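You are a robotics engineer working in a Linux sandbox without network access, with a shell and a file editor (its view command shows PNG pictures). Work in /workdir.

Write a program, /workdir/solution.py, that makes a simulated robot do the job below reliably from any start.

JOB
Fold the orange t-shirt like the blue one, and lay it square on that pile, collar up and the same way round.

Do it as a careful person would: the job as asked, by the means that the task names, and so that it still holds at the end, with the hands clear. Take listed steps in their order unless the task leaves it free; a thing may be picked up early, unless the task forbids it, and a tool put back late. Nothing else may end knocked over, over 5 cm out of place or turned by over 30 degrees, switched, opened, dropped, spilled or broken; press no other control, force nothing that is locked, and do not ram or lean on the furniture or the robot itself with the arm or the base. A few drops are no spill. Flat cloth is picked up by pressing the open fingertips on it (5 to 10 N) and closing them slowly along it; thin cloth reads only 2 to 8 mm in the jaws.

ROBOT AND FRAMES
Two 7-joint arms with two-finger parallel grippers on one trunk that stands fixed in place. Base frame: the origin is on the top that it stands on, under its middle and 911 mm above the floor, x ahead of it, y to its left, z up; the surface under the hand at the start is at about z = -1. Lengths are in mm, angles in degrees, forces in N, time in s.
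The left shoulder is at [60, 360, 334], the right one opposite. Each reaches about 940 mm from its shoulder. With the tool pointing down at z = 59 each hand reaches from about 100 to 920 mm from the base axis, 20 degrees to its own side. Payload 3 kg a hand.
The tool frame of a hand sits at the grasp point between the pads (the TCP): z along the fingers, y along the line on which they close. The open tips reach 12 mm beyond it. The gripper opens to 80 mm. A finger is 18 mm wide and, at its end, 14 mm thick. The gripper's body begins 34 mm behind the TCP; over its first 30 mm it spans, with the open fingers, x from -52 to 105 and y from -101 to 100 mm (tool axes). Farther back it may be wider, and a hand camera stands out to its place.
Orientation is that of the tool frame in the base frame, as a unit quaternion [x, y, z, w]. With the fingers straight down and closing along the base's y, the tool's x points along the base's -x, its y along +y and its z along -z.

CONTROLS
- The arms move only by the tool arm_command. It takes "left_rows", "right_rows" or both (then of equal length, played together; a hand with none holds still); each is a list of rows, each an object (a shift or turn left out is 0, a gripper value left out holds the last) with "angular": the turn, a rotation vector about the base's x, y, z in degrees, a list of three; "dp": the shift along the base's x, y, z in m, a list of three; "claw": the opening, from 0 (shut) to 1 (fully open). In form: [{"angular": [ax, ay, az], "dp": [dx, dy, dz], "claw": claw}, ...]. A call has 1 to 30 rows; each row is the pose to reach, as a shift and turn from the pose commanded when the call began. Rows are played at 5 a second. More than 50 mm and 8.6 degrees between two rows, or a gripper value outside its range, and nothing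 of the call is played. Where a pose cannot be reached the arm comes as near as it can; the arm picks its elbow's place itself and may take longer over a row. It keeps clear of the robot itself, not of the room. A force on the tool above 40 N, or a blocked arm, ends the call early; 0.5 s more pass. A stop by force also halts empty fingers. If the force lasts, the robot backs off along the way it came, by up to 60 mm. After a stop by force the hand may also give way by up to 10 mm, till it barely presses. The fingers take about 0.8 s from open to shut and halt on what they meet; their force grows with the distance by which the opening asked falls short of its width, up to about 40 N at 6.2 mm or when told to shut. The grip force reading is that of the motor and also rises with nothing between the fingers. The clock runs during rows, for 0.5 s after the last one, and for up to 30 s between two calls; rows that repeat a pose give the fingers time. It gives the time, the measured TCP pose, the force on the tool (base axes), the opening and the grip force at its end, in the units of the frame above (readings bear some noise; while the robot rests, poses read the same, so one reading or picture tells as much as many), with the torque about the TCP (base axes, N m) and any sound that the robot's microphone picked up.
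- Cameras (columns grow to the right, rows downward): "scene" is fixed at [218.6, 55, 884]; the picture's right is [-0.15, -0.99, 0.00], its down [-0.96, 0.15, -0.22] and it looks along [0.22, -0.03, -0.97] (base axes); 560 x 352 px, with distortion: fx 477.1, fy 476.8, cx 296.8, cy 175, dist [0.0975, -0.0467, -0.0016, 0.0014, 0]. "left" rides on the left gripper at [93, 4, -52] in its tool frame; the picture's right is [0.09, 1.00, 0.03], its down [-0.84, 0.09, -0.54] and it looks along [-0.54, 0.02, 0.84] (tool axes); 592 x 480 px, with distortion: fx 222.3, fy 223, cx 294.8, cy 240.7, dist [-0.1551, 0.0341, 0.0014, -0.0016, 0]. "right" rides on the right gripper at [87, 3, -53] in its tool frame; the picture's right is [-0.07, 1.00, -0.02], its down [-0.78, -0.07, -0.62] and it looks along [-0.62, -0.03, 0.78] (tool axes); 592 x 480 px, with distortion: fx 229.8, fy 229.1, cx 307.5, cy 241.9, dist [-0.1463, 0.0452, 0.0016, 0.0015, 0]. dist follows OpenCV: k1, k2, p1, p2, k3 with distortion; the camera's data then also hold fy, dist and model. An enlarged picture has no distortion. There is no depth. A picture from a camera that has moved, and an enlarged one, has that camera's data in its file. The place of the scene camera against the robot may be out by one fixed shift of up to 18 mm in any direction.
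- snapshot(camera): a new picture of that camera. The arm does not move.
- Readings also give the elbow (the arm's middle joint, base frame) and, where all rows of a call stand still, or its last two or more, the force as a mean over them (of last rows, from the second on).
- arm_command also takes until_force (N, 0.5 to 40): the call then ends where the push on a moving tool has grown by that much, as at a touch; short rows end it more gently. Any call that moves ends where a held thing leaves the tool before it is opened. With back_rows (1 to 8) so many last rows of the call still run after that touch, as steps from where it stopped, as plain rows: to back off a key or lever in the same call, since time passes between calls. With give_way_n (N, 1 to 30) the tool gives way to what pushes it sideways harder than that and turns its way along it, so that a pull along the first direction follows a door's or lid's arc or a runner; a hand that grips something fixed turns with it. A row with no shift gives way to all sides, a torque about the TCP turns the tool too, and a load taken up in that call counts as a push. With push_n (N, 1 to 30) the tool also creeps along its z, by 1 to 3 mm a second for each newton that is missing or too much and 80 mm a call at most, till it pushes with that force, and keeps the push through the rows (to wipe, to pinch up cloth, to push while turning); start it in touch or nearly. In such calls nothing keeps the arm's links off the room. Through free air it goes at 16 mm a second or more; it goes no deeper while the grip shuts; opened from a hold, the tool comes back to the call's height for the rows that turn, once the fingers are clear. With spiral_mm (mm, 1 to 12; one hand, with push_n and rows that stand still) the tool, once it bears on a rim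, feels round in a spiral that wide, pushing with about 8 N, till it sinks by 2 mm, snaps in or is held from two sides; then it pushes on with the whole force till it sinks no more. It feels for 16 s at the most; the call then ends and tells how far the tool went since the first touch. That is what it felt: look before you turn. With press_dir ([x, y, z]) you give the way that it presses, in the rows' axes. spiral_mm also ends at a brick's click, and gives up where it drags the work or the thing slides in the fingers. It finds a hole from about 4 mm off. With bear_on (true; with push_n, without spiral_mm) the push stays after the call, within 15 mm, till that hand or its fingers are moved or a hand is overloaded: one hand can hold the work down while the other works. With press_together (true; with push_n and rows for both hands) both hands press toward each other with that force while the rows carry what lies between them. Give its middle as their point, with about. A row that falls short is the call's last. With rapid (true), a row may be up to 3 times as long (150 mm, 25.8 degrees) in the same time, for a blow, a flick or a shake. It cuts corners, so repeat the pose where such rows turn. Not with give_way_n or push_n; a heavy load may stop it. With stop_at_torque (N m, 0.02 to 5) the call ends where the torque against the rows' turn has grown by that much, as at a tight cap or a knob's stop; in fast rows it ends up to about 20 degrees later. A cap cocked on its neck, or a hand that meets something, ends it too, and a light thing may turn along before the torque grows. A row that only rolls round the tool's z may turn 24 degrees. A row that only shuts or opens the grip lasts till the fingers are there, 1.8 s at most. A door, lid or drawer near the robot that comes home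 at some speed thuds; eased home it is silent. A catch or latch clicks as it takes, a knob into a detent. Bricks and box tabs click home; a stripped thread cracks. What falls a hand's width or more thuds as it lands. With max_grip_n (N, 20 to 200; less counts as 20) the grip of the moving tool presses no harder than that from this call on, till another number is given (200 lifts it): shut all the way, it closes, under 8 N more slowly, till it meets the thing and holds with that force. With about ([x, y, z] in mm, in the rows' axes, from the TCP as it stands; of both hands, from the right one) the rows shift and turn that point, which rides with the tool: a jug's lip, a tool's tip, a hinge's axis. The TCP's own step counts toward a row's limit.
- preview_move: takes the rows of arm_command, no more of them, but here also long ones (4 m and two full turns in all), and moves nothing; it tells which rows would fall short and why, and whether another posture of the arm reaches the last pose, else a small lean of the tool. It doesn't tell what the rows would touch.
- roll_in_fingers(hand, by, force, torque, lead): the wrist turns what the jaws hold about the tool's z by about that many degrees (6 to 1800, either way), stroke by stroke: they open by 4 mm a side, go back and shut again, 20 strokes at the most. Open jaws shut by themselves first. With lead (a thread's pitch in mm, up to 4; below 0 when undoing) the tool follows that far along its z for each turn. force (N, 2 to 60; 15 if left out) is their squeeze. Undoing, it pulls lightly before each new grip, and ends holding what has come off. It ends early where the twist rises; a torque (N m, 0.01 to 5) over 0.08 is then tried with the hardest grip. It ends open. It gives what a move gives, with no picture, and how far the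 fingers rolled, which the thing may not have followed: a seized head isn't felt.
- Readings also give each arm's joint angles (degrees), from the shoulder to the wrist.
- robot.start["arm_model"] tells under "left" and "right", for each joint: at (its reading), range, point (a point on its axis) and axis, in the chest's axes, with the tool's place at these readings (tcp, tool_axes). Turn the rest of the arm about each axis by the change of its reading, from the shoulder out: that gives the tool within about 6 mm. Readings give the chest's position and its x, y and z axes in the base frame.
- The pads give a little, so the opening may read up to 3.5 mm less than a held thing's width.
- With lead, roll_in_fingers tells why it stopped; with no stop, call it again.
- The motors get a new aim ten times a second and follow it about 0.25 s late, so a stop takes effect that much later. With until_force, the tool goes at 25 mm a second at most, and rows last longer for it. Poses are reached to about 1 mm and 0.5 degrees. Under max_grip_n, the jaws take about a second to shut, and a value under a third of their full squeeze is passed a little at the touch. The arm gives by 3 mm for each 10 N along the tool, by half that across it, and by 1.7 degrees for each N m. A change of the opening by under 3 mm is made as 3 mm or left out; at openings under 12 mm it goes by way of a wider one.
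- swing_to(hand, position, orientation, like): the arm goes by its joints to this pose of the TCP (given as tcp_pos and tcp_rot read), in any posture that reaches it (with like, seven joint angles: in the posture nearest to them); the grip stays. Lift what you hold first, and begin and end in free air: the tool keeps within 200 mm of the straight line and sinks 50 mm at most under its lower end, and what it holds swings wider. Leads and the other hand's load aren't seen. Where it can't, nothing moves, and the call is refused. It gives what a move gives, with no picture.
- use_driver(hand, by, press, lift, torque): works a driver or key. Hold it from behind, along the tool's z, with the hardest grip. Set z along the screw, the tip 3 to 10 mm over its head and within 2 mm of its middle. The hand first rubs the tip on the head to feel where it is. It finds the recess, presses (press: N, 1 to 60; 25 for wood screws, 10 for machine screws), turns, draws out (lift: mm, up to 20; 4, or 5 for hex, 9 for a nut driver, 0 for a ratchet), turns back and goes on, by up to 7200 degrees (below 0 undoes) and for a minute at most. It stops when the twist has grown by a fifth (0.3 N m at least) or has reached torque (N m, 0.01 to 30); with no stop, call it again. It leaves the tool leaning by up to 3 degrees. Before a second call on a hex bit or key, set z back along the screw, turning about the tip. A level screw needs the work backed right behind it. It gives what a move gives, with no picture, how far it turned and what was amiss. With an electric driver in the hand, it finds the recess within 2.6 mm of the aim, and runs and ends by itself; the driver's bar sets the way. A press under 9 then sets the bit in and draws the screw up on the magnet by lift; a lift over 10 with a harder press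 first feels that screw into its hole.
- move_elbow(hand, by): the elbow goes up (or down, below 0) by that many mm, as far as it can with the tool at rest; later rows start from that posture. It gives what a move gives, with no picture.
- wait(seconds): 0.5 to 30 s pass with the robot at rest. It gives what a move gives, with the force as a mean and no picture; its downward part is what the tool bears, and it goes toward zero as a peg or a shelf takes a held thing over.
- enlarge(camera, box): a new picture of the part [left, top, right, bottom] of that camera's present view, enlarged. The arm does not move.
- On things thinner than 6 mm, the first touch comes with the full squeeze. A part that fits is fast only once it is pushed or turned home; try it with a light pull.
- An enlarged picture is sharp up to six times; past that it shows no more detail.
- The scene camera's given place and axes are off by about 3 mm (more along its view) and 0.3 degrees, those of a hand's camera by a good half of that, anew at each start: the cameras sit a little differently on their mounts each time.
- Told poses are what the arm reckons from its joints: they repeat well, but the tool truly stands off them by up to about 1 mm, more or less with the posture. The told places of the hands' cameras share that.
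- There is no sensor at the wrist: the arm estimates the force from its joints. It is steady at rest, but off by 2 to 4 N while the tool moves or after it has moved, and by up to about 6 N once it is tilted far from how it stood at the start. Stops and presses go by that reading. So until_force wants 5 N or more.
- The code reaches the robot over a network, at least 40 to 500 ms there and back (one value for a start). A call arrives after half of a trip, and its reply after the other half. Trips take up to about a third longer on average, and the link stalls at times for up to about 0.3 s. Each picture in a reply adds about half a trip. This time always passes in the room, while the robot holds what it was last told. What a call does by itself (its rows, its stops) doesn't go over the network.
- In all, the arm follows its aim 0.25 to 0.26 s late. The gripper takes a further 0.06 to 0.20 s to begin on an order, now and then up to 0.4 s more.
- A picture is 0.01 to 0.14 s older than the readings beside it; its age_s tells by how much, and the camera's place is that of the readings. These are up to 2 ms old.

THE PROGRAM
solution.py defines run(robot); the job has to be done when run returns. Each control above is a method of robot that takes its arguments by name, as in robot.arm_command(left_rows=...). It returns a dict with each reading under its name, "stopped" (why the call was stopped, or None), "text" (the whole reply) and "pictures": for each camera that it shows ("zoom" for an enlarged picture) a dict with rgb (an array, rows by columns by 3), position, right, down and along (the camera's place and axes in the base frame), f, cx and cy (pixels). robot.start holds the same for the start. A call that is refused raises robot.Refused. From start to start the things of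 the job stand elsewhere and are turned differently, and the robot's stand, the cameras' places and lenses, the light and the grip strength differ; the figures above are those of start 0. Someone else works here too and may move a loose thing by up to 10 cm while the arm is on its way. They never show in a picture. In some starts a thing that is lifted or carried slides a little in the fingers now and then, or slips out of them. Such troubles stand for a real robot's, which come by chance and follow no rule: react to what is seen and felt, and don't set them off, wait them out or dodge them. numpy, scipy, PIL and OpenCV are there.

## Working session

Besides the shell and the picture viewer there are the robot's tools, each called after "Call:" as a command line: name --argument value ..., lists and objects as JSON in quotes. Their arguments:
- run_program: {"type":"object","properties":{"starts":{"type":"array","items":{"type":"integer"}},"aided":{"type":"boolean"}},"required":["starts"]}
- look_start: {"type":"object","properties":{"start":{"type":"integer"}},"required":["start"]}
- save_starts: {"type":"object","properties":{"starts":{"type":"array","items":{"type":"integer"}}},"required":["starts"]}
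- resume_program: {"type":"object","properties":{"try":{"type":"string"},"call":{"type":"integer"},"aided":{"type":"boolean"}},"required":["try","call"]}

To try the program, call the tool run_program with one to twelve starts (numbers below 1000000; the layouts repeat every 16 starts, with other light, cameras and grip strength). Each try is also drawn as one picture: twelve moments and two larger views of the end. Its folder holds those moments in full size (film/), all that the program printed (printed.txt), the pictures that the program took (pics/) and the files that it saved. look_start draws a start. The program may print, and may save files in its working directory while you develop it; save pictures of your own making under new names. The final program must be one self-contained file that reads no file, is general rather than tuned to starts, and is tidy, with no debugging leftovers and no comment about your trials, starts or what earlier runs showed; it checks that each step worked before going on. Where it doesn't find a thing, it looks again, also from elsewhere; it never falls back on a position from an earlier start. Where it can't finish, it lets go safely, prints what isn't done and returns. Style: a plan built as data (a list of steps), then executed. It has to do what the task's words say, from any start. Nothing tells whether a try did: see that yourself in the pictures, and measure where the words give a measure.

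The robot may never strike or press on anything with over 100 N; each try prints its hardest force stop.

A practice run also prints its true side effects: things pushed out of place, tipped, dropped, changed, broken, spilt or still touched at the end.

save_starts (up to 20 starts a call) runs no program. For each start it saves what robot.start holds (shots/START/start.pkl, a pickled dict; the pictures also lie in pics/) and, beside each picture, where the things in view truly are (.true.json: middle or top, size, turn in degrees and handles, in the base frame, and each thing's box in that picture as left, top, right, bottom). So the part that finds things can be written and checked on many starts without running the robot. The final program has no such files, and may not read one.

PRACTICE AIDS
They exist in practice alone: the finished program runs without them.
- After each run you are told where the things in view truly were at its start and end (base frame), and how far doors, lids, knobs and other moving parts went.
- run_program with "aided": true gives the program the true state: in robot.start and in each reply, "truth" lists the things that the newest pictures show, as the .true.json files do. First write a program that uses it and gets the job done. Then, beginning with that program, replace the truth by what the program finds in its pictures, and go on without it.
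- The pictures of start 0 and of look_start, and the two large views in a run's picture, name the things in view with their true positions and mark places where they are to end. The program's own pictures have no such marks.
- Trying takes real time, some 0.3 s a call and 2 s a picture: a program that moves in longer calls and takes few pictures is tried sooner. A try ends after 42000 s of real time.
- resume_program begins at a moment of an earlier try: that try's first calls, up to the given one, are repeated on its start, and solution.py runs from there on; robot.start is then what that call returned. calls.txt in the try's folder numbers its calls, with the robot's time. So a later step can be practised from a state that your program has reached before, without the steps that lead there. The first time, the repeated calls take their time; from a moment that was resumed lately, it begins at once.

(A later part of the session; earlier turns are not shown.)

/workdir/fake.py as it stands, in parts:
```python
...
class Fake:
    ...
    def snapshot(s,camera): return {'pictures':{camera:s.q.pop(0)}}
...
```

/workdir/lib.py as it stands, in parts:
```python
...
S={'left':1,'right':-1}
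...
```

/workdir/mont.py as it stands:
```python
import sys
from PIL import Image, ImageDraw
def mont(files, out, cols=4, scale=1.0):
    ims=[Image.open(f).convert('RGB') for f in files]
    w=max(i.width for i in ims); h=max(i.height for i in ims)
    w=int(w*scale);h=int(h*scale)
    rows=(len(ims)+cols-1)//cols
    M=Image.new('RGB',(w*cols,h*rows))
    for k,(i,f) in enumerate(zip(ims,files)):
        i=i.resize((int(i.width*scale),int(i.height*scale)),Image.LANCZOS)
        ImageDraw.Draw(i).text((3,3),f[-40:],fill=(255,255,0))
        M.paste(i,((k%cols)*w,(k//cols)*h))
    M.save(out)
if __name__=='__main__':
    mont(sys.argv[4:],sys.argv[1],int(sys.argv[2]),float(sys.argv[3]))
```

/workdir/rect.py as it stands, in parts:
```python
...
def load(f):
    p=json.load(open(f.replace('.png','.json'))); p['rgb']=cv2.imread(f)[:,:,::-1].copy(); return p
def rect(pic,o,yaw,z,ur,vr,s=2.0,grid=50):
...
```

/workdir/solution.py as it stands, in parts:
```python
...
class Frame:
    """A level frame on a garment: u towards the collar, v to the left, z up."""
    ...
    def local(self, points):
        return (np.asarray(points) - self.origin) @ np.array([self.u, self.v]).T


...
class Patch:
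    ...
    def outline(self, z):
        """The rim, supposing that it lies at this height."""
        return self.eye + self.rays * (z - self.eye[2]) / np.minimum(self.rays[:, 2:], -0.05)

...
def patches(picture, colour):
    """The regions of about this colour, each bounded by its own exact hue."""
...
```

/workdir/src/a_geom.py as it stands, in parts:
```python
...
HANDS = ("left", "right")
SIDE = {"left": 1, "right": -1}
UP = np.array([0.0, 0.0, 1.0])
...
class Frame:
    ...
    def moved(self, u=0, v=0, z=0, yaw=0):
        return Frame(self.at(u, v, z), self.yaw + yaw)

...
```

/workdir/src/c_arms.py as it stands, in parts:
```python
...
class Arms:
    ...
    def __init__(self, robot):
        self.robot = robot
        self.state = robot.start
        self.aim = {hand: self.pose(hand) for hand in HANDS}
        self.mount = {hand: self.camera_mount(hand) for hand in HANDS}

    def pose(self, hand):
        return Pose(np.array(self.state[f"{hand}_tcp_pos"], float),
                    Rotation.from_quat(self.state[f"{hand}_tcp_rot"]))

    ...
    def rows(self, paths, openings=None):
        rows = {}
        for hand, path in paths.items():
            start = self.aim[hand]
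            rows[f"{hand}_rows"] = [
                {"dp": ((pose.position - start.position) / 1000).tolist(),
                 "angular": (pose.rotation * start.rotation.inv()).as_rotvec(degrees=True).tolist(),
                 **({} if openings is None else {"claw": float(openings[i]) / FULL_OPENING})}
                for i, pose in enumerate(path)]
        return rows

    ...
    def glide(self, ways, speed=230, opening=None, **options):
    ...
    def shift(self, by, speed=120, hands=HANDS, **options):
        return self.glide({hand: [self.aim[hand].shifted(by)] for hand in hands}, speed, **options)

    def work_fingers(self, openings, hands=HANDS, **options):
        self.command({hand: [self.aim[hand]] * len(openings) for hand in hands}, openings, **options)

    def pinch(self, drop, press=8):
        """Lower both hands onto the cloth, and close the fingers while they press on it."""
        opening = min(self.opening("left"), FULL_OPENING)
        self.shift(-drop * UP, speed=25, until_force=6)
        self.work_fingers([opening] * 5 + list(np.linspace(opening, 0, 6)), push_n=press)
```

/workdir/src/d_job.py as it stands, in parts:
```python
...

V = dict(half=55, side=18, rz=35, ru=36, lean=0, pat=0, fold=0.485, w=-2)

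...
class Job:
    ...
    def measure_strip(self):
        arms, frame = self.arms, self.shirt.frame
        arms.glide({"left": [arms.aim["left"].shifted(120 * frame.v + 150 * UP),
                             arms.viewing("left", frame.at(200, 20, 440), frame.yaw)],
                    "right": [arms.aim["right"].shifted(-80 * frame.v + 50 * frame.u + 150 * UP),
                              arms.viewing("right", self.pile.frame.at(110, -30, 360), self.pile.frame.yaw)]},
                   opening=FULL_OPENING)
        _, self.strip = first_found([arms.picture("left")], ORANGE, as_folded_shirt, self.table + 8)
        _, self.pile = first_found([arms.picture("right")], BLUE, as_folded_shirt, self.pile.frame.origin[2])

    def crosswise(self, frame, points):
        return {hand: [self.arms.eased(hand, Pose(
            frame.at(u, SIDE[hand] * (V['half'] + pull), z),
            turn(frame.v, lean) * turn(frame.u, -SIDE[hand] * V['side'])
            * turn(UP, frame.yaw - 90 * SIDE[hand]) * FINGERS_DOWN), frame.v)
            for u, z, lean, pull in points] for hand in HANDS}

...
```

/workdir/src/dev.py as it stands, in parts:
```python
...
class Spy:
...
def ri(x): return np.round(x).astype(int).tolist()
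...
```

View /workdir/m1.png

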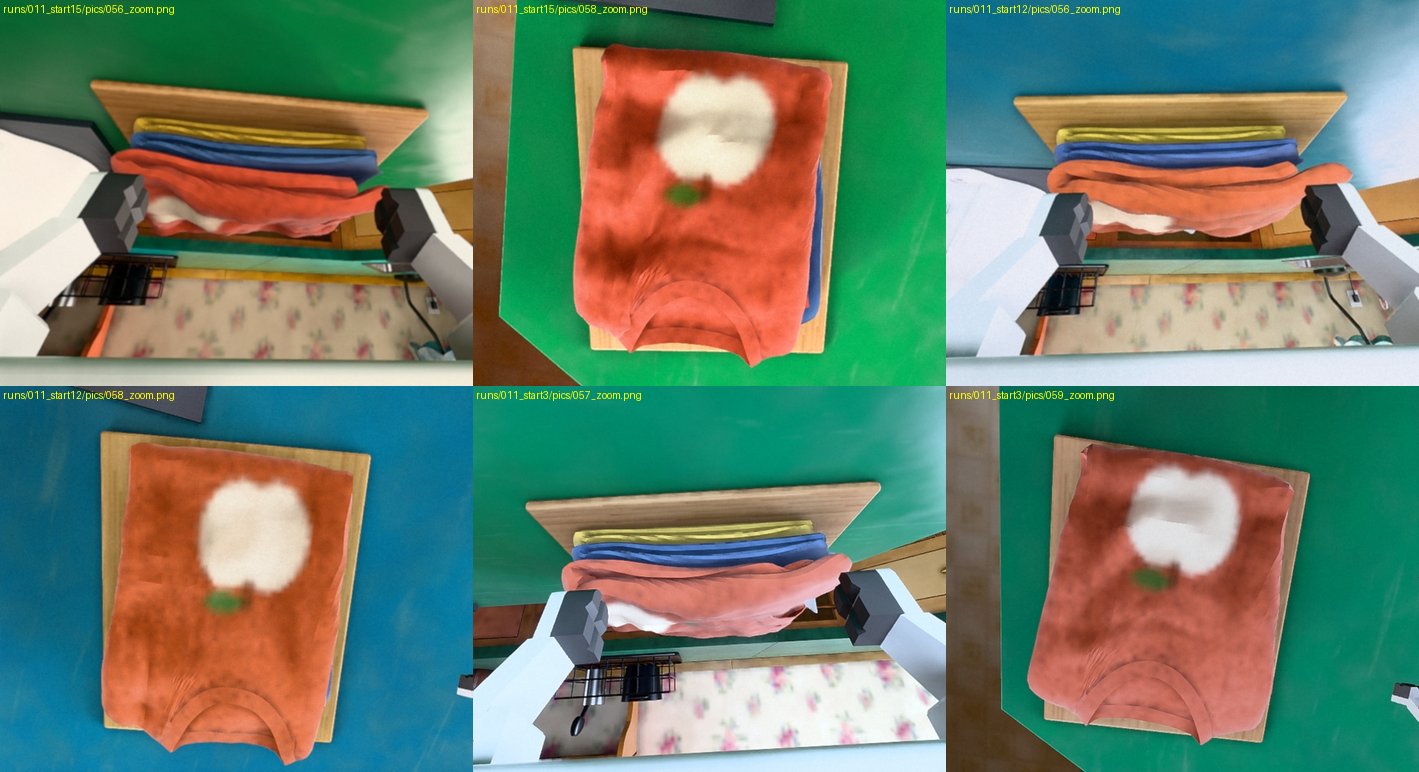

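View /workdir/runs/011_start15/film.png

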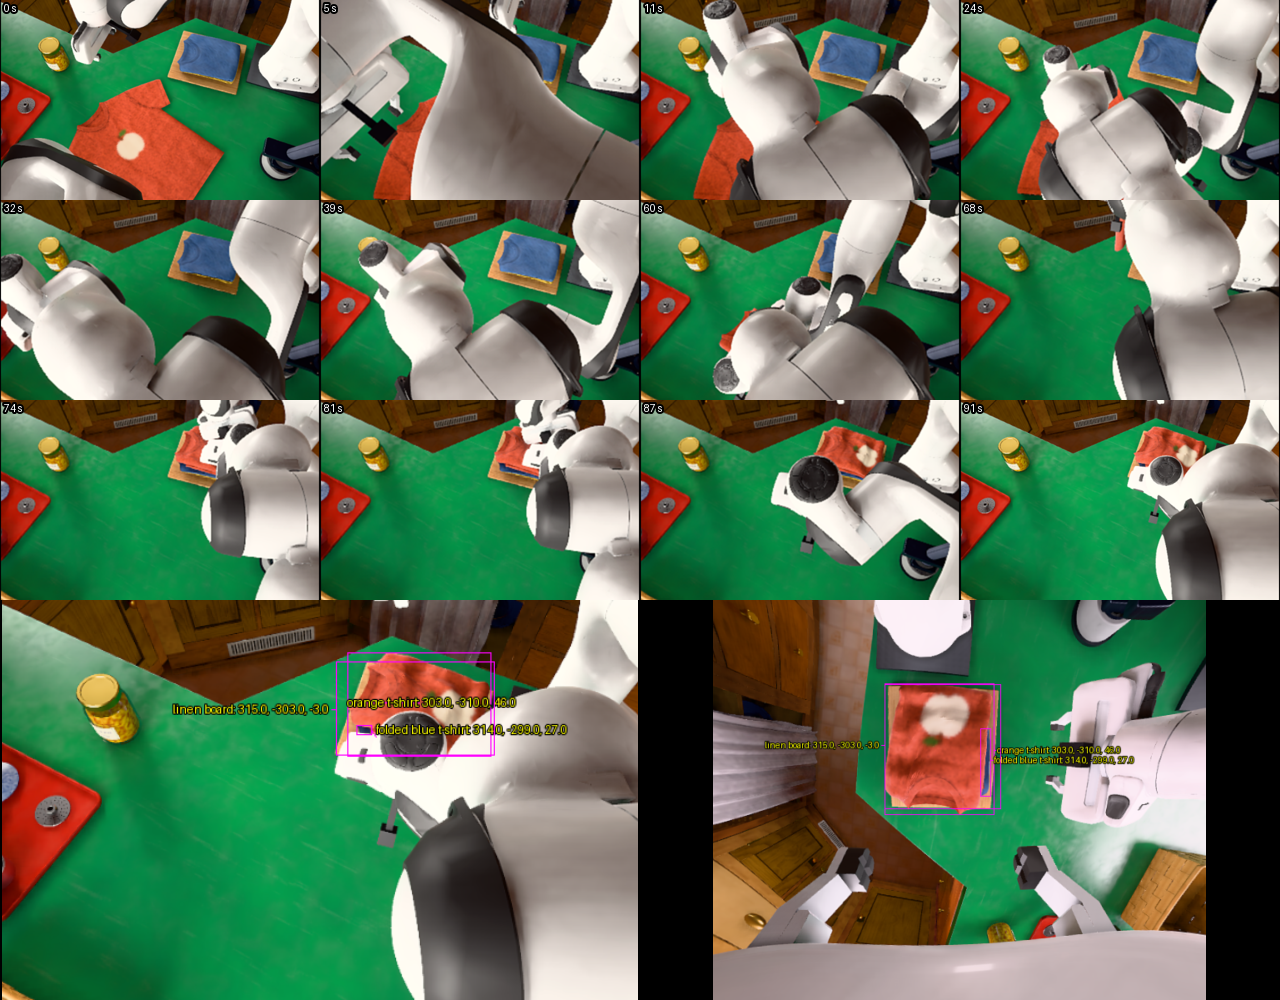

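```bash
cd /workdir && python3 mont.py m1.png 3 0.85 runs/011_start15/pics/{027_left,040_left,041_right}.png runs/011_start3/pics/{02[78]_left,04[01]_left,04[12]_right}.png; grep '^ #' runs/011_start3/log.txt | sed -n 10,24p
```

```text
 #18 t=30.9 L [675 256  16] fz=0.2 w=3.2 g=21.7 q=[15, 42, -6, 110, 32, 28, -4] R [284 156  17] fz=0.8 w=4.0 g=20.2 q=[58, 38, 10, 114, -21, 40, 70]
 #19 t=36.4 L [675 256  16] fz=-0.8 w=30.4 g=0.1 q=[15, 42, -6, 110, 32, 28, -4] R [284 156  17] fz=1.1 w=30.0 g=0.0 q=[58, 38, 10, 114, -21, 40, 70]
 #20 t=38.4 L [675 257 116] fz=-0.5 w=30.4 g=0.0 q=[18, 29, -10, 113, 27, 36, 2] R [284 156 116] fz=0.7 w=30.0 g=0.0 q=[56, 26, 13, 116, -17, 50, 66]
 #21 t=41.7 L [508 290 351] fz=-0.2 w=80.0 g=0.0 q=[17, -3, -12, 117, 7, 89, 18] R [ 516 -224  312] fz=0.0 w=79.6 g=0.1 q=[24, 2, -8, 116, 0, 83, 1]
 #24 t=45.6 L [436 382 208] fz=0.9 w=80.0 g=0.0 q=[28, -23, -39, 160, 6, 36, -91] R [490 158 209] fz=-0.4 w=79.6 g=0.0 q=[37, 25, 12, 106, 15, 40, -67]
 #27 t=48.5 L [450 323  18] fz=-0.5 w=80.0 g=0.0 q=[48, 27, -38, 147, 88, 32, -147] R [476 215  18] fz=-0.8 w=79.6 g=0.1 q=[43, 51, 11, 94, 14, 25, -66]
 #28 t=49.9 L [450 324  11] fz=2.3 w=80.0 g=0.1 q=[48, 29, -37, 146, 90, 32, -148] R [476 216  12] fz=0.8 w=79.6 g=0.2 q=[43, 52, 11, 94, 14, 24, -66] stopped in row 4 (left hand): the force on the tool changed by as much as was asked; the commanded pose now lies on the row's line, as far along as the tool got
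 #29 t=59.6 L [450 324  10] fz=8.2 w=8.4 g=11.1 q=[47, 29, -37, 146, 90, 32, -148] R [477 219  10] fz=9.8 w=8.2 g=31.8 q=[43, 53, 11, 93, 13, 24, -66]
 #30 t=63.0 L [450 325 286] fz=-1.2 w=8.0 g=10.6 q=[32, -31, -34, 155, 1, 47, -75] R [476 214 282] fz=-1.9 w=8.0 g=30.6 q=[42, 26, 11, 94, 12, 50, -59]
 #31 t=67.2 L [ 580 -116  292] fz=-1.1 w=8.0 g=10.0 q=[56, 23, -17, 98, 23, 46, -48] R [ 610 -226  288] fz=-1.2 w=8.0 g=30.8 q=[11, 7, -2, 116, 20, 61, -107]
 #34 t=73.6 L [ 354 -178   66] fz=-0.1 w=8.0 g=10.0 q=[98, 39, -32, 126, 12, 1, -15] R [ 384 -288   62] fz=-0.6 w=8.0 g=30.3 q=[13, 6, 2, 162, 62, 20, -151]
 #35 t=74.8 L [ 354 -177   67] fz=-0.3 w=27.8 g=0.1 q=[98, 39, -32, 126, 13, 0, -15] R [ 384 -288   62] fz=-1.2 w=27.8 g=0.1 q=[13, 6, 2, 162, 62, 20, -151]
 #36 t=76.3 L [ 363 -174  127] fz=-0.5 w=27.8 g=0.0 q=[103, 32, -39, 128, 10, 6, -15] R [ 393 -285  122] fz=-2.1 w=27.8 g=0.0 q=[11, -7, 0, 164, 41, 28, -133]
 #38 t=78.0 L [ 354 -179   97] fz=0.3 w=0.0 g=25.0 q=[68, 28, -4, 124, 28, 11, -36] R [ 383 -286   92] fz=-0.6 w=0.0 g=25.4 q=[12, -1, 0, 163, 45, 26, -136]
 #39 t=80.7 L [ 354 -180   52] fz=1.4 w=0.0 g=25.0 q=[65, 35, 0, 122, 29, 6, -39] R [ 383 -286   48] fz=1.6 w=0.0 g=25.3 q=[12, 10, 2, 160, 59, 20, -149]
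```

View /workdir/m1.png

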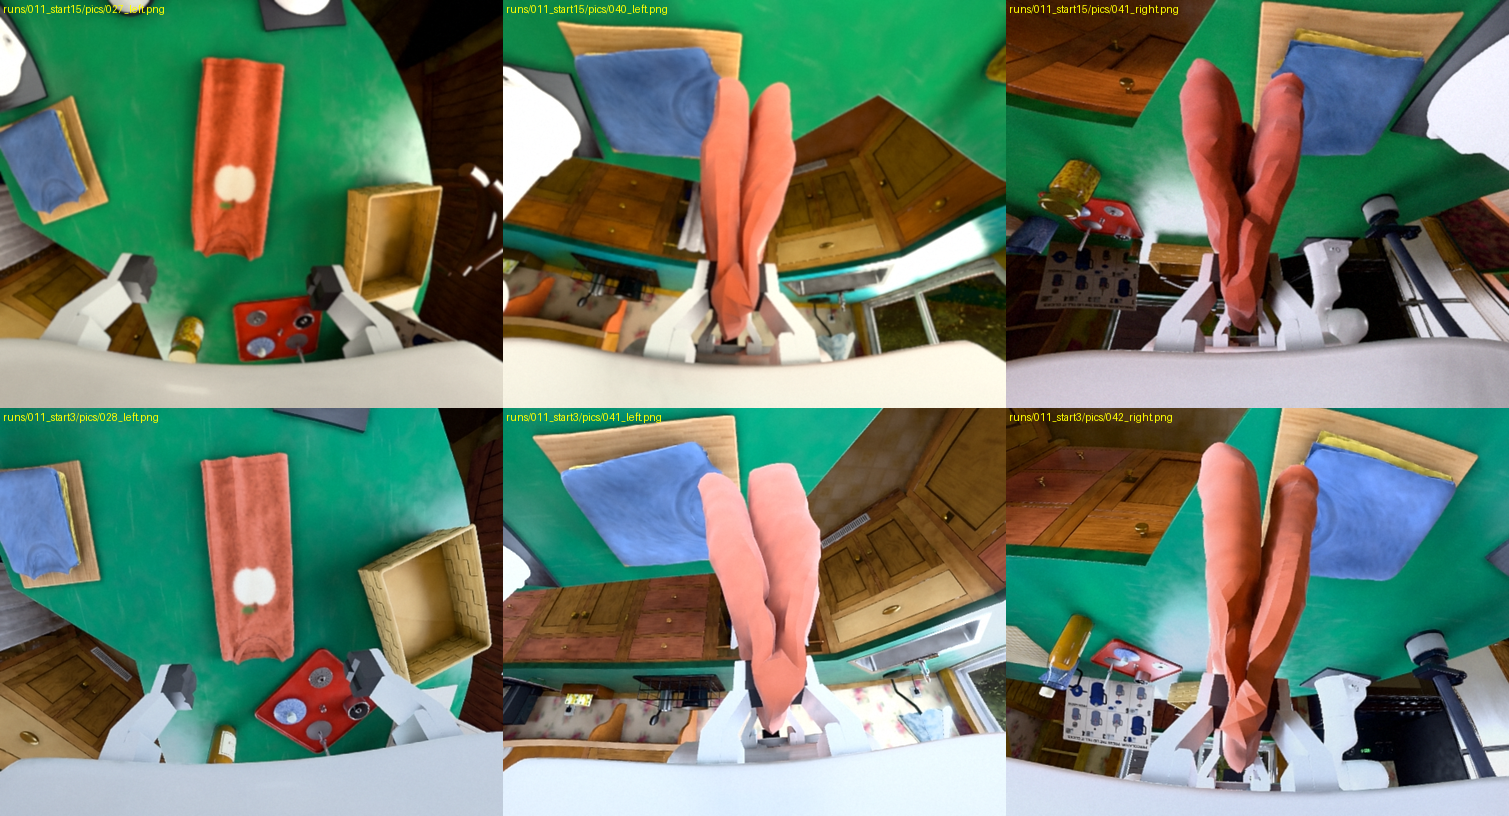

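```bash
cd /workdir && cat rect.py | head -30; cat > hang.py <<'E'
import glob,sys,re,json,numpy as np,cv2
from rect import load
import solution as S
for run in sys.argv[1:]:
    fs=sorted(glob.glob(f'runs/{run}/pics/*.png'))
    log=open(f'runs/{run}/log.txt').read().split('\n')
    i=[k for k,l in enumerate(log) if l.startswith('@carry')][0]
    n=int(log[i-1].split()[0][1:]); P=[np.array(x.split(),float) for x in re.findall(r'[LR] \[([^\]]*)\]',log[i-1])]
    mid=(P[0]+P[1])/2; d=P[0]-P[1]; f=S.Frame(mid,np.degrees(np.arctan2(d[1],d[0]))-90)
    hs=[x for x in fs if 'zoom' not in x][13:15]
    out=[]
    for fn,sg in zip(hs,(1,-1)):
        pic=load(fn); p=max(S.patches(pic,S.ORANGE),key=lambda p:len(p.rays))
        e=np.r_[f.local(p.eye),p.eye[2]-mid[2]]
        pts=f.local(p.outline(mid[2]-190))
        r=[]
        for half in (1,-1):
            q=pts[pts[:,0]*half>0]; k=(q[:,1]*sg).argmax(); r.append(q[k].round())
        out.append(r)
    print(run,hs[0][-12:],'dz',d[2],'collar L,R',out[0][0],out[1][0],'mean',(out[0][0][1]+out[1][0][1])/2,' hem',out[0][1],out[1][1],(out[0][1][1]+out[1][1][1])/2)
E
python3 hang.py 011_start{0,15,12,3,14}
```

```text
import json,numpy as np,cv2
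from lib import project
def load(f):
    p=json.load(open(f.replace('.png','.json'))); p['rgb']=cv2.imread(f)[:,:,::-1].copy(); return p
def rect(pic,o,yaw,z,ur,vr,s=2.0,grid=50):
    u=np.array([np.cos(np.radians(yaw)),np.sin(np.radians(yaw)),0]); v=np.array([-u[1],u[0],0])
    U=np.arange(ur[1],ur[0],-1/s); V=np.arange(vr[1],vr[0],-1/s)
    P=np.array([o[0],o[1],z])+U[:,None,None]*u+V[None,:,None]*v
    m=project(pic,P.reshape(-1,3)).reshape(len(U),len(V),2).astype(np.float32)
    D=P-np.array(pic['position']); bad=(D@np.array(pic['along']))<0.4*np.linalg.norm(D,axis=2); m[bad]=-9
    im=cv2.remap(pic['rgb'],m[...,0],m[...,1],cv2.INTER_CUBIC)[:,:,::-1].copy(); g=im.copy()
    for a in range(-1000,1000,grid):
        y=int((ur[1]-a)*s); x=int((vr[1]-a)*s)
        cv2.line(g,(0,y),(im.shape[1],y),(255,255,255),1); cv2.line(g,(x,0),(x,im.shape[0]),(255,255,255),1)
    im=cv2.addWeighted(im,.75,g,.25,0)
    for a in range(-1000,1000,grid):
        y=int((ur[1]-a)*s); x=int((vr[1]-a)*s)
        cv2.putText(im,str(a),(0,y),0,.35,(0,255,255)); cv2.putText(im,str(a),(x,10),0,.35,(0,255,255))
    return imTraceback (most recent call last):
  File "/workdir/hang.py", line 18, in <module>
    q=pts[pts[:,0]*half>0]; k=(q[:,1]*sg).argmax(); r.append(q[k].round())
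                              ~~~~~~~~~~~~~~~~~~^^
ValueError: attempt to get argmax of an empty sequence
```

```bash
cd /workdir && ls runs/011_start{0,14}/pics/*.png | xargs -n1 basename | tr '\n' ' '; cat > hang.py <<'E'
import glob,sys,re,json,numpy as np,cv2
from rect import load,rect
import solution as S
ims=[]
for run in sys.argv[1:]:
    fs=sorted(glob.glob(f'runs/{run}/pics/*.png'))
    log=open(f'runs/{run}/log.txt').read().split('\n')
    i=[k for k,l in enumerate(log) if l.startswith('@carry')][0]
    n=int(log[i-1].split()[0][1:]); P=[np.array(x.split(),float) for x in re.findall(r'[LR] \[([^\]]*)\]',log[i-1])]
    mid=(P[0]+P[1])/2; d=P[0]-P[1]; f=S.Frame(mid,np.degrees(np.arctan2(d[1],d[0]))-90)
    hs=[x for x in fs if 'zoom' not in x][13:15]
    row=[]
    for fn,sg in zip(hs,(1,-1)):
        pic=load(fn); z=mid[2]-190
        im=rect(pic,mid,f.yaw,z,(-120,120),(-140,140),1.2)
        for p in S.patches(pic,S.ORANGE):
            pts=f.local(p.outline(z)); cv2.polylines(im,[np.round(np.c_[140-pts[:,1],120-pts[:,0]]*1.2).astype(np.int32)],True,(255,0,255),1)
        row.append(im)
    ims.append(np.vstack(row))
cv2.imwrite('m1.png',np.hstack(ims))
E
python3 hang.py 011_start{0,15,12,3,14}
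```

```text
000_left.png 000_right.png 000_scene.png 002_left.png 003_right.png 005_left.png 006_right.png 009_left.png 010_right.png 013_left.png 014_right.png 029_left.png 030_right.png 032_left.png 033_right.png 042_left.png 043_right.png 049_left.png 053_left.png 054_right.png 055_scene.png 000_left.png 000_right.png 000_scene.png 002_left.png 003_right.png 006_left.png 007_right.png 009_left.png 010_right.png 013_left.png 014_right.png 029_left.png 030_right.png 033_left.png 034_right.png 043_left.png 044_right.png 047_left.png 048_right.png 049_scene.png 
```

View /workdir/m1.png

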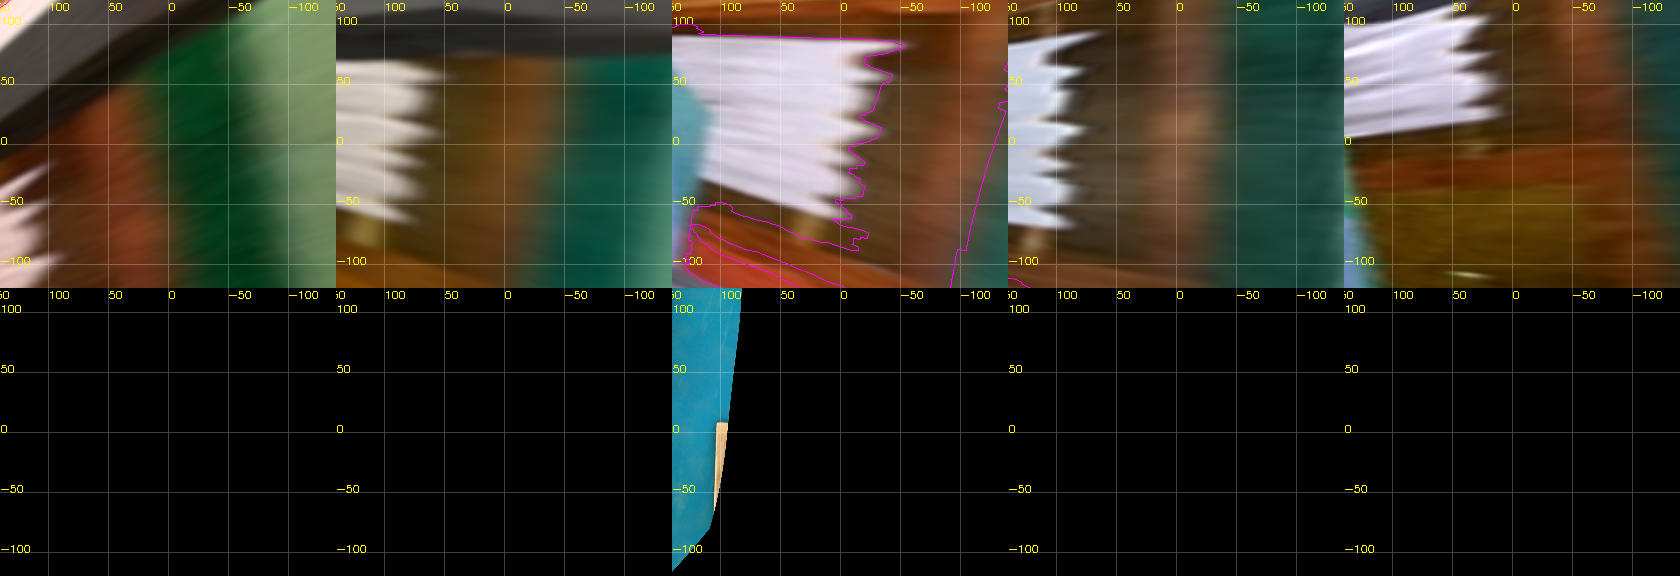

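```bash
cd /workdir && sed -i 's/\[13:15\]/[15:17]/' hang.py && python3 hang.py 011_start{0,15,12,3,14}
```

```text
(no output)
```

View /workdir/m1.png

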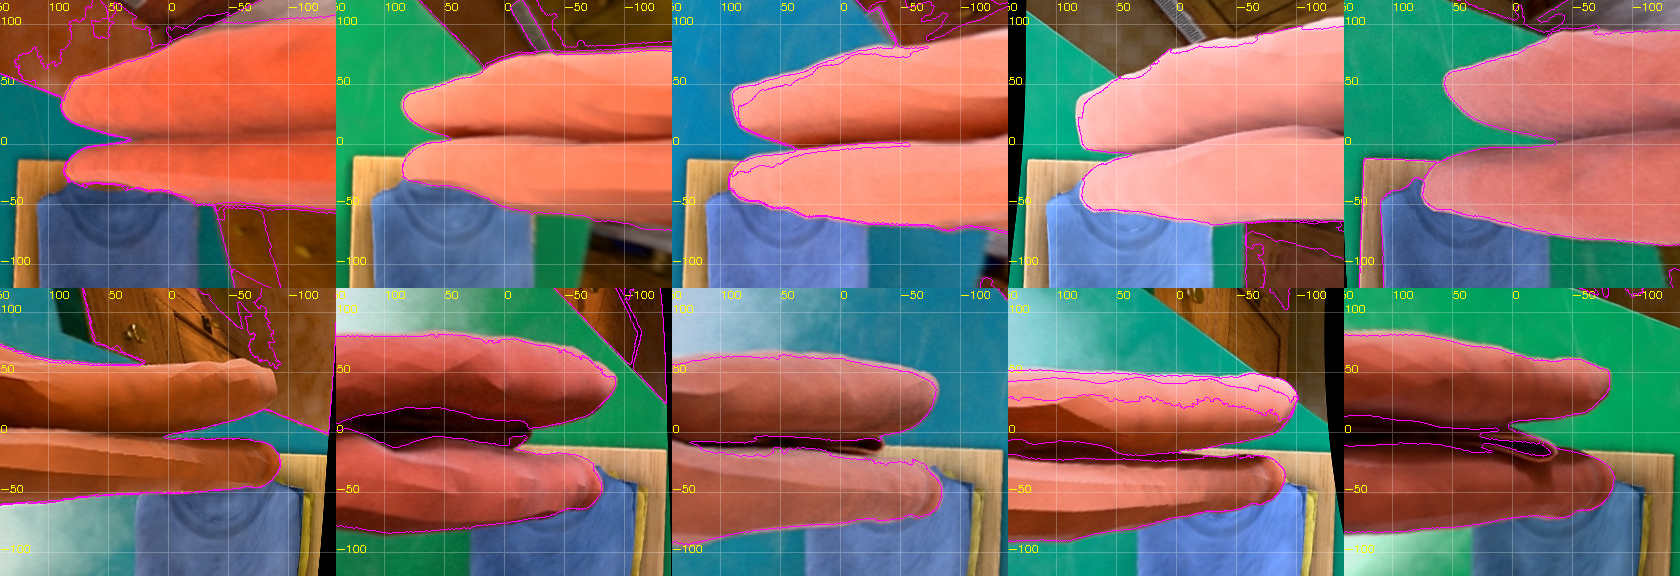

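```bash
cd /workdir && sed -n 26,40p runs/011_start3/calls.txt | cut -c1-200; python3 -c "
import pickle; s=pickle.load(open('shots/3/start.pkl','rb')); print(s.keys()); print(s['arm_model']['right'])"; cat kin.py | head -60; tail -12 runs/011_start2/log.txt | cut -c1-200; ls runs/011_start2/pics/*.png
```

```text
26 45.8 s snapshot
27 48.5 s arm_command
28 49.9 s arm_command
29 59.6 s arm_command
30 63.0 s arm_command
31 67.2 s arm_command
32 67.2 s snapshot
33 67.3 s snapshot
34 73.6 s arm_command
35 74.8 s arm_command
36 76.3 s arm_command
37 76.4 s snapshot
38 78.0 s arm_command
39 80.7 s arm_command
40 82.7 s arm_command
dict_keys(['stopped', 'text', 't', 'left_tcp_pos', 'left_tcp_rot', 'left_contact_force', 'left_torque', 'left_grip_width', 'left_finger_force', 'left_joint angles', 'left_elbow', 'right_tcp_pos', 'right_tcp_rot', 'right_contact_force', 'right_torque', 'right_grip_width', 'right_finger_force', 'right_joint angles', 'right_elbow', 'chest position', 'chest axes', 'pictures', 'arm_model'])
{'at': [36.92, 6.67, 4.98, 117.88, -0.7, 55.49, 42.27], 'range': [[-164.0, 164.0], [-99.0, 99.0], [-164.0, 164.0], [6.0, 174.0], [-164.0, 164.0], [-33.0, 179.0], [-209.0, 119.0]], 'point': [[60.0, -360.0, 0.0], [60.0, -360.0, 0.0], [89.4, -337.9, 313.9], [150.3, -283.2, 304.3], [419.7, -39.7, 154.7], [419.7, -39.7, 154.7], [484.8, 19.5, 47.6]], 'axis': [[0.0, 0.0, 1.0], [-0.6007, 0.7995, 0.0], [0.0929, 0.0698, 0.9932], [-0.6675, 0.7446, 0.0101], [0.6096, 0.5542, -0.5668], [-0.6727, 0.74, 0.0], [-0.0002, -0.0002, -1.0]], 'slides': [False, False, False, False, False, False, False], 'tcp': [484.8, 19.5, -52.4], 'tool_axes': [[-1.0, 0.0, 0.0002], [0.0, 1.0, -0.0002], [-0.0002, -0.0002, -1.0]]}
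import numpy as np, pickle
from scipy.spatial.transform import Rotation as Rot
class Arm:
    def __init__(s,start,h):
        m=start['arm_model'][h]; s.at=np.radians(m['at']); s.lim=np.radians(m['range']); c=np.array(start['chest position'])
        s.pt=np.array(m['point'])+c; s.ax=np.array(m['axis']); s.ax/=np.linalg.norm(s.ax,axis=1)[:,None]; s.tcp=np.array(m['tcp'])+c; s.R=np.array(m['tool_axes']).T
    def fk(s,q):
        R=np.eye(3); t=np.zeros(3); P=[];A=[]
        Rs=Rot.from_rotvec(s.ax*(q-s.at)[:,None]).as_matrix()
        for i in range(7):
            P.append(R@s.pt[i]+t); A.append(R@s.ax[i])
            t=t+R@(s.pt[i]-Rs[i]@s.pt[i]); R=R@Rs[i]
        return R@s.tcp+t,R@s.R,np.array(P),np.array(A)
if __name__=='__main__':
    st=pickle.load(open('shots/4/start.pkl','rb'))
    a=Arm(st,'left')
    for q in ([35.7, -64.4, -62.8, 173.9, -60.3, 67.3, 26.7],[-18.8, -37.5, -14.2, 150.2, -9.2, 66.6, -26.4],[0,0,0,174,0,0,0],[0,0,0,170,0,0,0],[0,0,0,165,0,0,0],[0,0,0,160,0,0,0],[0,0,0,26,0,0,0],[0,0,0,40,0,0,0],[0,0,0,60,0,0,0]):
        p,R,P,A=a.fk(np.radians(q)); print(q,p.round(),P[4].round(),np.linalg.norm(P[4]-P[0]).round())
    p,R,P,A=a.fk(a.at); print(R.T@(P[4]-p), R.T@(P[6]-p))
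 #21 t=41.6 L [569 212 365] fz=2.0 w=79.9 g=0.1 q=[-11, 4, 26, 107, 5, 83, 26] R [ 383 -174  313] fz=-0.3 w=79.9 g=0.1 q=[28, -16, 2, 136, 1, 82, 2]
@FAIL pinch_middle AttributeError("'NoneType' object has no attribute 'frame'")
Traceback (most recent call last):
  File "solution.py", line 603, in run
    step(job); report(spy,job,step.__name__)
    ~~~~^^^^^
  File "solution.py", line 501, in pinch_middle
    frame = Frame([*self.strip.frame.origin[:2], self.table], self.strip.frame.yaw)
                    ^^^^^^^^^^^^^^^^
AttributeError: 'NoneType' object has no attribute 'frame'

@real 495
runs/011_start2/pics/000_left.png
runs/011_start2/pics/000_right.png
runs/011_start2/pics/000_scene.png
runs/011_start2/pics/002_left.png
runs/011_start2/pics/003_right.png
runs/011_start2/pics/006_left.png
runs/011_start2/pics/007_right.png
runs/011_start2/pics/009_left.png
runs/011_start2/pics/010_right.png
runs/011_start2/pics/013_left.png
runs/011_start2/pics/014_right.png
runs/011_start2/pics/028_left.png
runs/011_start2/pics/029_right.png
runs/011_start2/pics/030_left.png
runs/011_start2/pics/031_right.png
runs/011_start2/pics/032_scene.png
```

```bash
cd /workdir && cat > src/res.py <<'E'

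# ---- resume experiment
def tlog(spy,f,tag,cam='left'):
    spy.snapshot(camera=cam); T=spy.truth.get('orange t-shirt')
    l3=lambda P: ri(np.c_[np.atleast_2d(f.local(P)),np.atleast_2d(P)[:,2]-f.origin[2]])
    spy.log('@'+tag,'corn',l3(T['corners']),'own',l3(T['own_corners']),'neck',l3(T['neck']),'top',round(T['top_z']-f.origin[2]))
E
cat > x1.py <<'E'
def run(robot):
    spy=Spy(robot); st=dict(robot.start); st['arm_model']=ARM; st['pictures']={}; spy.start=st
    job=Job(spy); a=job.arms
    top=Frame(PILE['o'],PILE['yaw']).moved(z=5); length=215; hang=206
    tlog(spy,top,'hang')
    for p in [(length + 45, hang - 18, 0, 2), (length - 10, hang - 33, 0, 2),(160,137,-10,2),(115,100,-20,2),(70,62,-20,2),(25,30,-20,2)]:
        a.glide(job.crosswise(top,[p]),75); tlog(spy,top,str(p)); spy.snapshot(camera='right')
    a.work_fingers([28]); tlog(spy,top,'open')
E
cat > mkres.sh <<'E'
# usage: mkres.sh run startid script
python3 - <<P > _emb.py
import pickle
p=pickle.load(open('runs/$1/pile.pkl','rb'))
print('PILE=',{k:(v.tolist() if hasattr(v,'tolist') else v) for k,v in p.items()})
print('ARM=',pickle.load(open('shots/$2/start.pkl','rb'))['arm_model'])
P
cat src/a_geom.py src/b_vision.py src/c_arms.py src/d_job.py src/dev.py src/res.py _emb.py $3 > solution.py; python3 -c "import solution"
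E
sh mkres.sh 011_start3 3 x1.py; python3 mont.py m1.png 2 1 runs/011_start2/pics/02[89]*.png
```

```text
(no output)
```

Call:
resume_program --try "011_start3" --call 31 --aided true

```text
start 3: the program ran to its end; ended at 80 s after 23 calls; force stops 0; side effects: child tee is still touched; picture: runs/012_start3/film.png
truly, at the start (base frame, mm): orange t-shirt middle [490.0, 261.0, -6.0], its own corners (two of the hem, then the upper outer ends) [[224.0, 365.0, -6.0], [306.0, 42.0, -6.0], [662.0, 44.0, -5.0], [539.0, 533.0, -5.0]], the middle of its top edge [686.0, 310.0, -6.0], 100% lying open; folded blue t-shirt middle [452.0, -212.0, 30.0]; splint basket middle [484.0, 674.0, 35.0], turned -54.0 degrees; folded yellow t-shirt middle [448.0, -220.0, 10.0]; linen board middle [452.0, -216.0, -4.0], turned -77.0 degrees; spreader disc middle [706.0, 489.0, 2.0], turned -30.0 degrees
truly, at the end (base frame, mm): orange t-shirt middle [447.0, -217.0, 52.0], its own corners (two of the hem, then the upper outer ends) [[533.0, -166.0, 47.0], [543.0, -240.0, 46.0], [498.0, -171.0, 54.0], [512.0, -243.0, 49.0]], the middle of its top edge [557.0, -199.0, 41.0], 27% lying open; folded blue t-shirt middle [452.0, -212.0, 29.0]; folded yellow t-shirt middle [448.0, -220.0, 10.0]; linen board middle [452.0, -216.0, -4.0], turned -77.0 degrees
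```

View /workdir/m1.png

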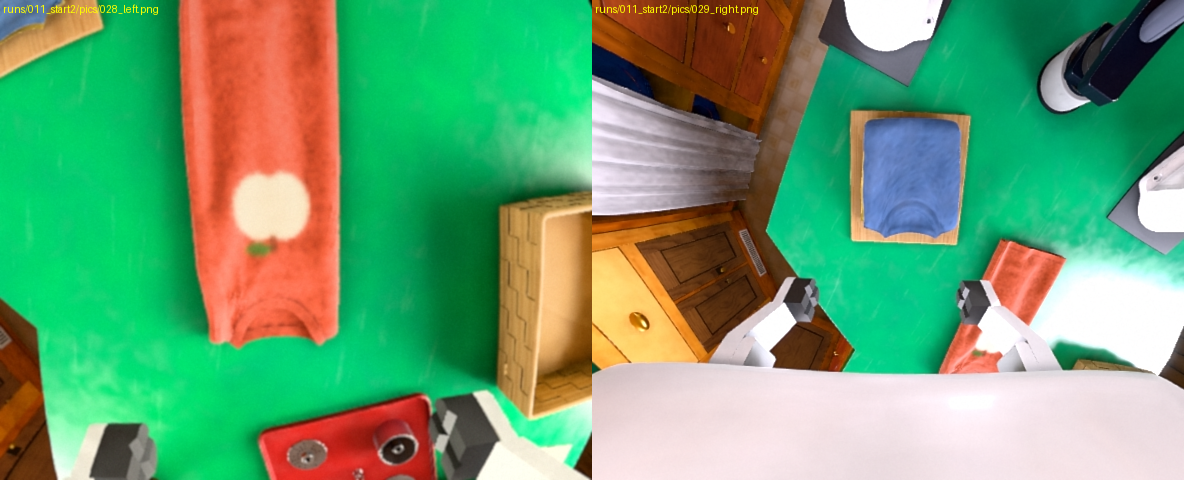

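```bash
cd /workdir && grep '^@' runs/012_start3/log.txt; ls runs/012_start3/pics/*.png | xargs -n1 basename | tr '\n' ' '; python3 mont.py m1.png 4 0.7 $(ls runs/012_start3/pics/*.png | tail -13 | head -12)
```

```text
@hang corn [[296, -101, 72], [295, 78, 69], [209, 68, 76], [214, -80, 72]] own [[254, 22, 62], [234, -37, 66], [276, 30, 104], [239, -31, 101]] neck [[285, -10, 53]] top 273
@(260, 188, 0, 2) corn [[297, -104, 11], [297, 75, 3], [210, 69, 10], [218, -83, 10]] own [[252, 20, -3], [237, -41, 3], [277, 28, 39], [242, -35, 38]] neck [[287, -13, -11]] top 207
@(205, 173, 0, 2) corn [[251, -106, -1], [256, 75, -8], [197, 84, 174], [187, -86, 83]] own [[239, 23, -10], [231, -46, 3], [237, 27, 27], [209, -39, 24]] neck [[244, -13, -23]] top 193
@(160, 137, -10, 2) corn [[252, -102, -21], [265, 67, -35], [151, 84, 136], [149, -85, 67]] own [[240, 23, -14], [231, -50, -1], [226, 27, 11], [204, -42, 10]] neck [[250, -13, -39]] top 156
@(115, 100, -20, 2) corn [[252, -101, -20], [265, 67, -31], [107, 84, 97], [107, -81, 103]] own [[241, 22, -11], [229, -50, -2], [223, 27, 11], [203, -43, 10]] neck [[251, -14, -36]] top 118
@(70, 62, -20, 2) corn [[228, -117, -3], [251, 78, -6], [62, 83, 59], [62, -81, 65]] own [[231, 25, 3], [221, -49, 5], [203, 29, 16], [192, -44, 11]] neck [[242, -11, -18]] top 80
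@(25, 30, -20, 2) corn [[183, -124, 13], [210, 83, 13], [16, 80, 27], [21, -85, 14]] own [[197, 20, 9], [187, -54, 9], [162, 24, 17], [155, -48, 11]] neck [[212, -19, 4]] top 49
@open corn [[214, 83, 11], [15, 86, 27], [15, -79, 34], [187, -124, 11]] own [[200, 20, 9], [190, -54, 8], [165, 25, 16], [159, -49, 11]] neck [[214, -18, 3]] top 47
042_left.png 043_right.png 044_left.png 046_left.png 047_right.png 049_left.png 050_right.png 053_left.png 054_right.png 056_left.png 057_right.png 059_left.png 060_right.png 063_left.png 064_right.png 066_left.png 
```

View /workdir/m1.png

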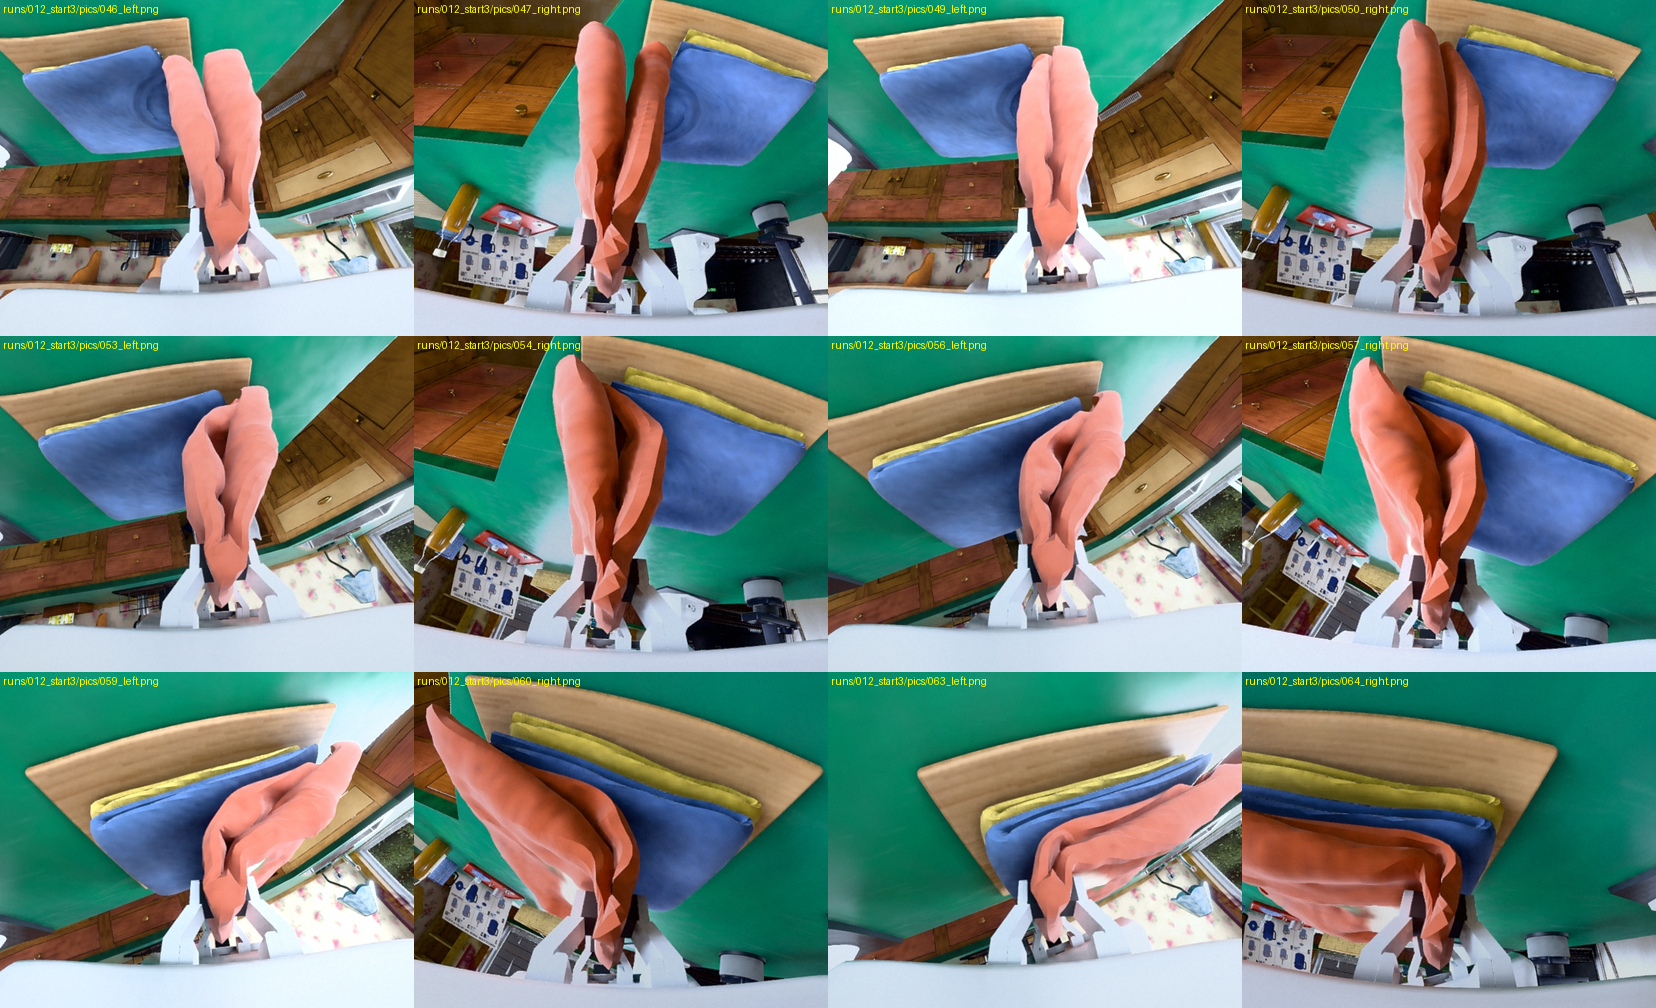

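```bash
cd /workdir && python3 - <<'E'
s=open('src/c_arms.py').read()
s=s.replace("""        self.aim = {hand: self.pose(hand) for hand in HANDS}\n""","")
s=s.replace("""        for hand, path in paths.items():
            self.aim[hand] = self.pose(hand) if stopped or short or "push_n" in options else path[-1]
""","")
s=s.replace("self.aim[hand]","self.pose(hand)")
open('src/c_arms.py','w').write(s)
s=open('src/d_job.py').read()
s=s.replace('arms.aim["left"]','arms.pose("left")').replace('arms.aim["right"]','arms.pose("right")')
s=s.replace("-SIDE[hand] * V['side']","-SIDE[hand] * V['side'][hand]").replace("side=18,","side=dict(left=18,right=18),")
open('src/d_job.py','w').write(s)
E
cat > x1.py <<'E'
def run(robot):
    spy=Spy(robot); st=dict(robot.start); st['arm_model']=ARM; st['pictures']={}; spy.start=st
    job=Job(spy); a=job.arms
    V.update(half=70,side=dict(left=20,right=0))
    top=Frame(PILE['o'],PILE['yaw']).moved(z=5); length=215; hang=198; table=-8.1
    mid=Frame([*PILE['so'][:2],table],PILE['syaw']).moved(u=223)
    tlog(spy,mid,'strip')
    a.glide(job.crosswise(mid, [(0, 70, 0, 0), (0, 30, 0, 0)])); a.pinch(20)
    tlog(spy,mid,'pinched')
    a.glide(job.crosswise(mid, [(0, 60, 0, 1), (0, hang + 90, 0, 2)]), 125)
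    a.glide(job.crosswise(top, [(length + 45, hang + 50, 0, 2)]), 150)
    tlog(spy,top,'hang'); spy.snapshot(camera='right')
    a.glide(job.crosswise(top,[(length + 45, hang - 18, 0, 2), (length - 10, hang - 33, 0, 2),(126,105,0,2),(81,67,0,2),(36,35,0,2)]),75)
    tlog(spy,top,'down'); spy.snapshot(camera='right')
    a.work_fingers([28]); a.shift(60*UP+10*top.u); tlog(spy,top,'open')
E
sh mkres.sh 011_start3 3 x1.py
```

```text
(no output)
```

Call:
resume_program --try "011_start3" --call 24 --aided true

```text
start 3: the program ran to its end; ended at 80 s after 17 calls; force stops 0; side effects: none; picture: runs/013_start3/film.png
truly, at the start (base frame, mm): orange t-shirt middle [490.0, 261.0, -6.0], its own corners (two of the hem, then the upper outer ends) [[224.0, 365.0, -6.0], [306.0, 42.0, -6.0], [662.0, 44.0, -5.0], [539.0, 533.0, -5.0]], the middle of its top edge [686.0, 310.0, -6.0], 100% lying open; folded blue t-shirt middle [452.0, -212.0, 30.0]; splint basket middle [484.0, 674.0, 35.0], turned -54.0 degrees; folded yellow t-shirt middle [448.0, -220.0, 10.0]; linen board middle [452.0, -216.0, -4.0], turned -77.0 degrees; spreader disc middle [706.0, 489.0, 2.0], turned -30.0 degrees
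truly, at the end (base frame, mm): orange t-shirt middle [446.0, -207.0, 51.0], its own corners (two of the hem, then the upper outer ends) [[533.0, -142.0, 47.0], [554.0, -218.0, 48.0], [470.0, -148.0, 53.0], [513.0, -231.0, 49.0]], the middle of its top edge [554.0, -178.0, 45.0], 28% lying open; folded blue t-shirt middle [452.0, -212.0, 29.0]; folded yellow t-shirt middle [448.0, -220.0, 10.0]; linen board middle [452.0, -216.0, -4.0], turned -77.0 degrees
```

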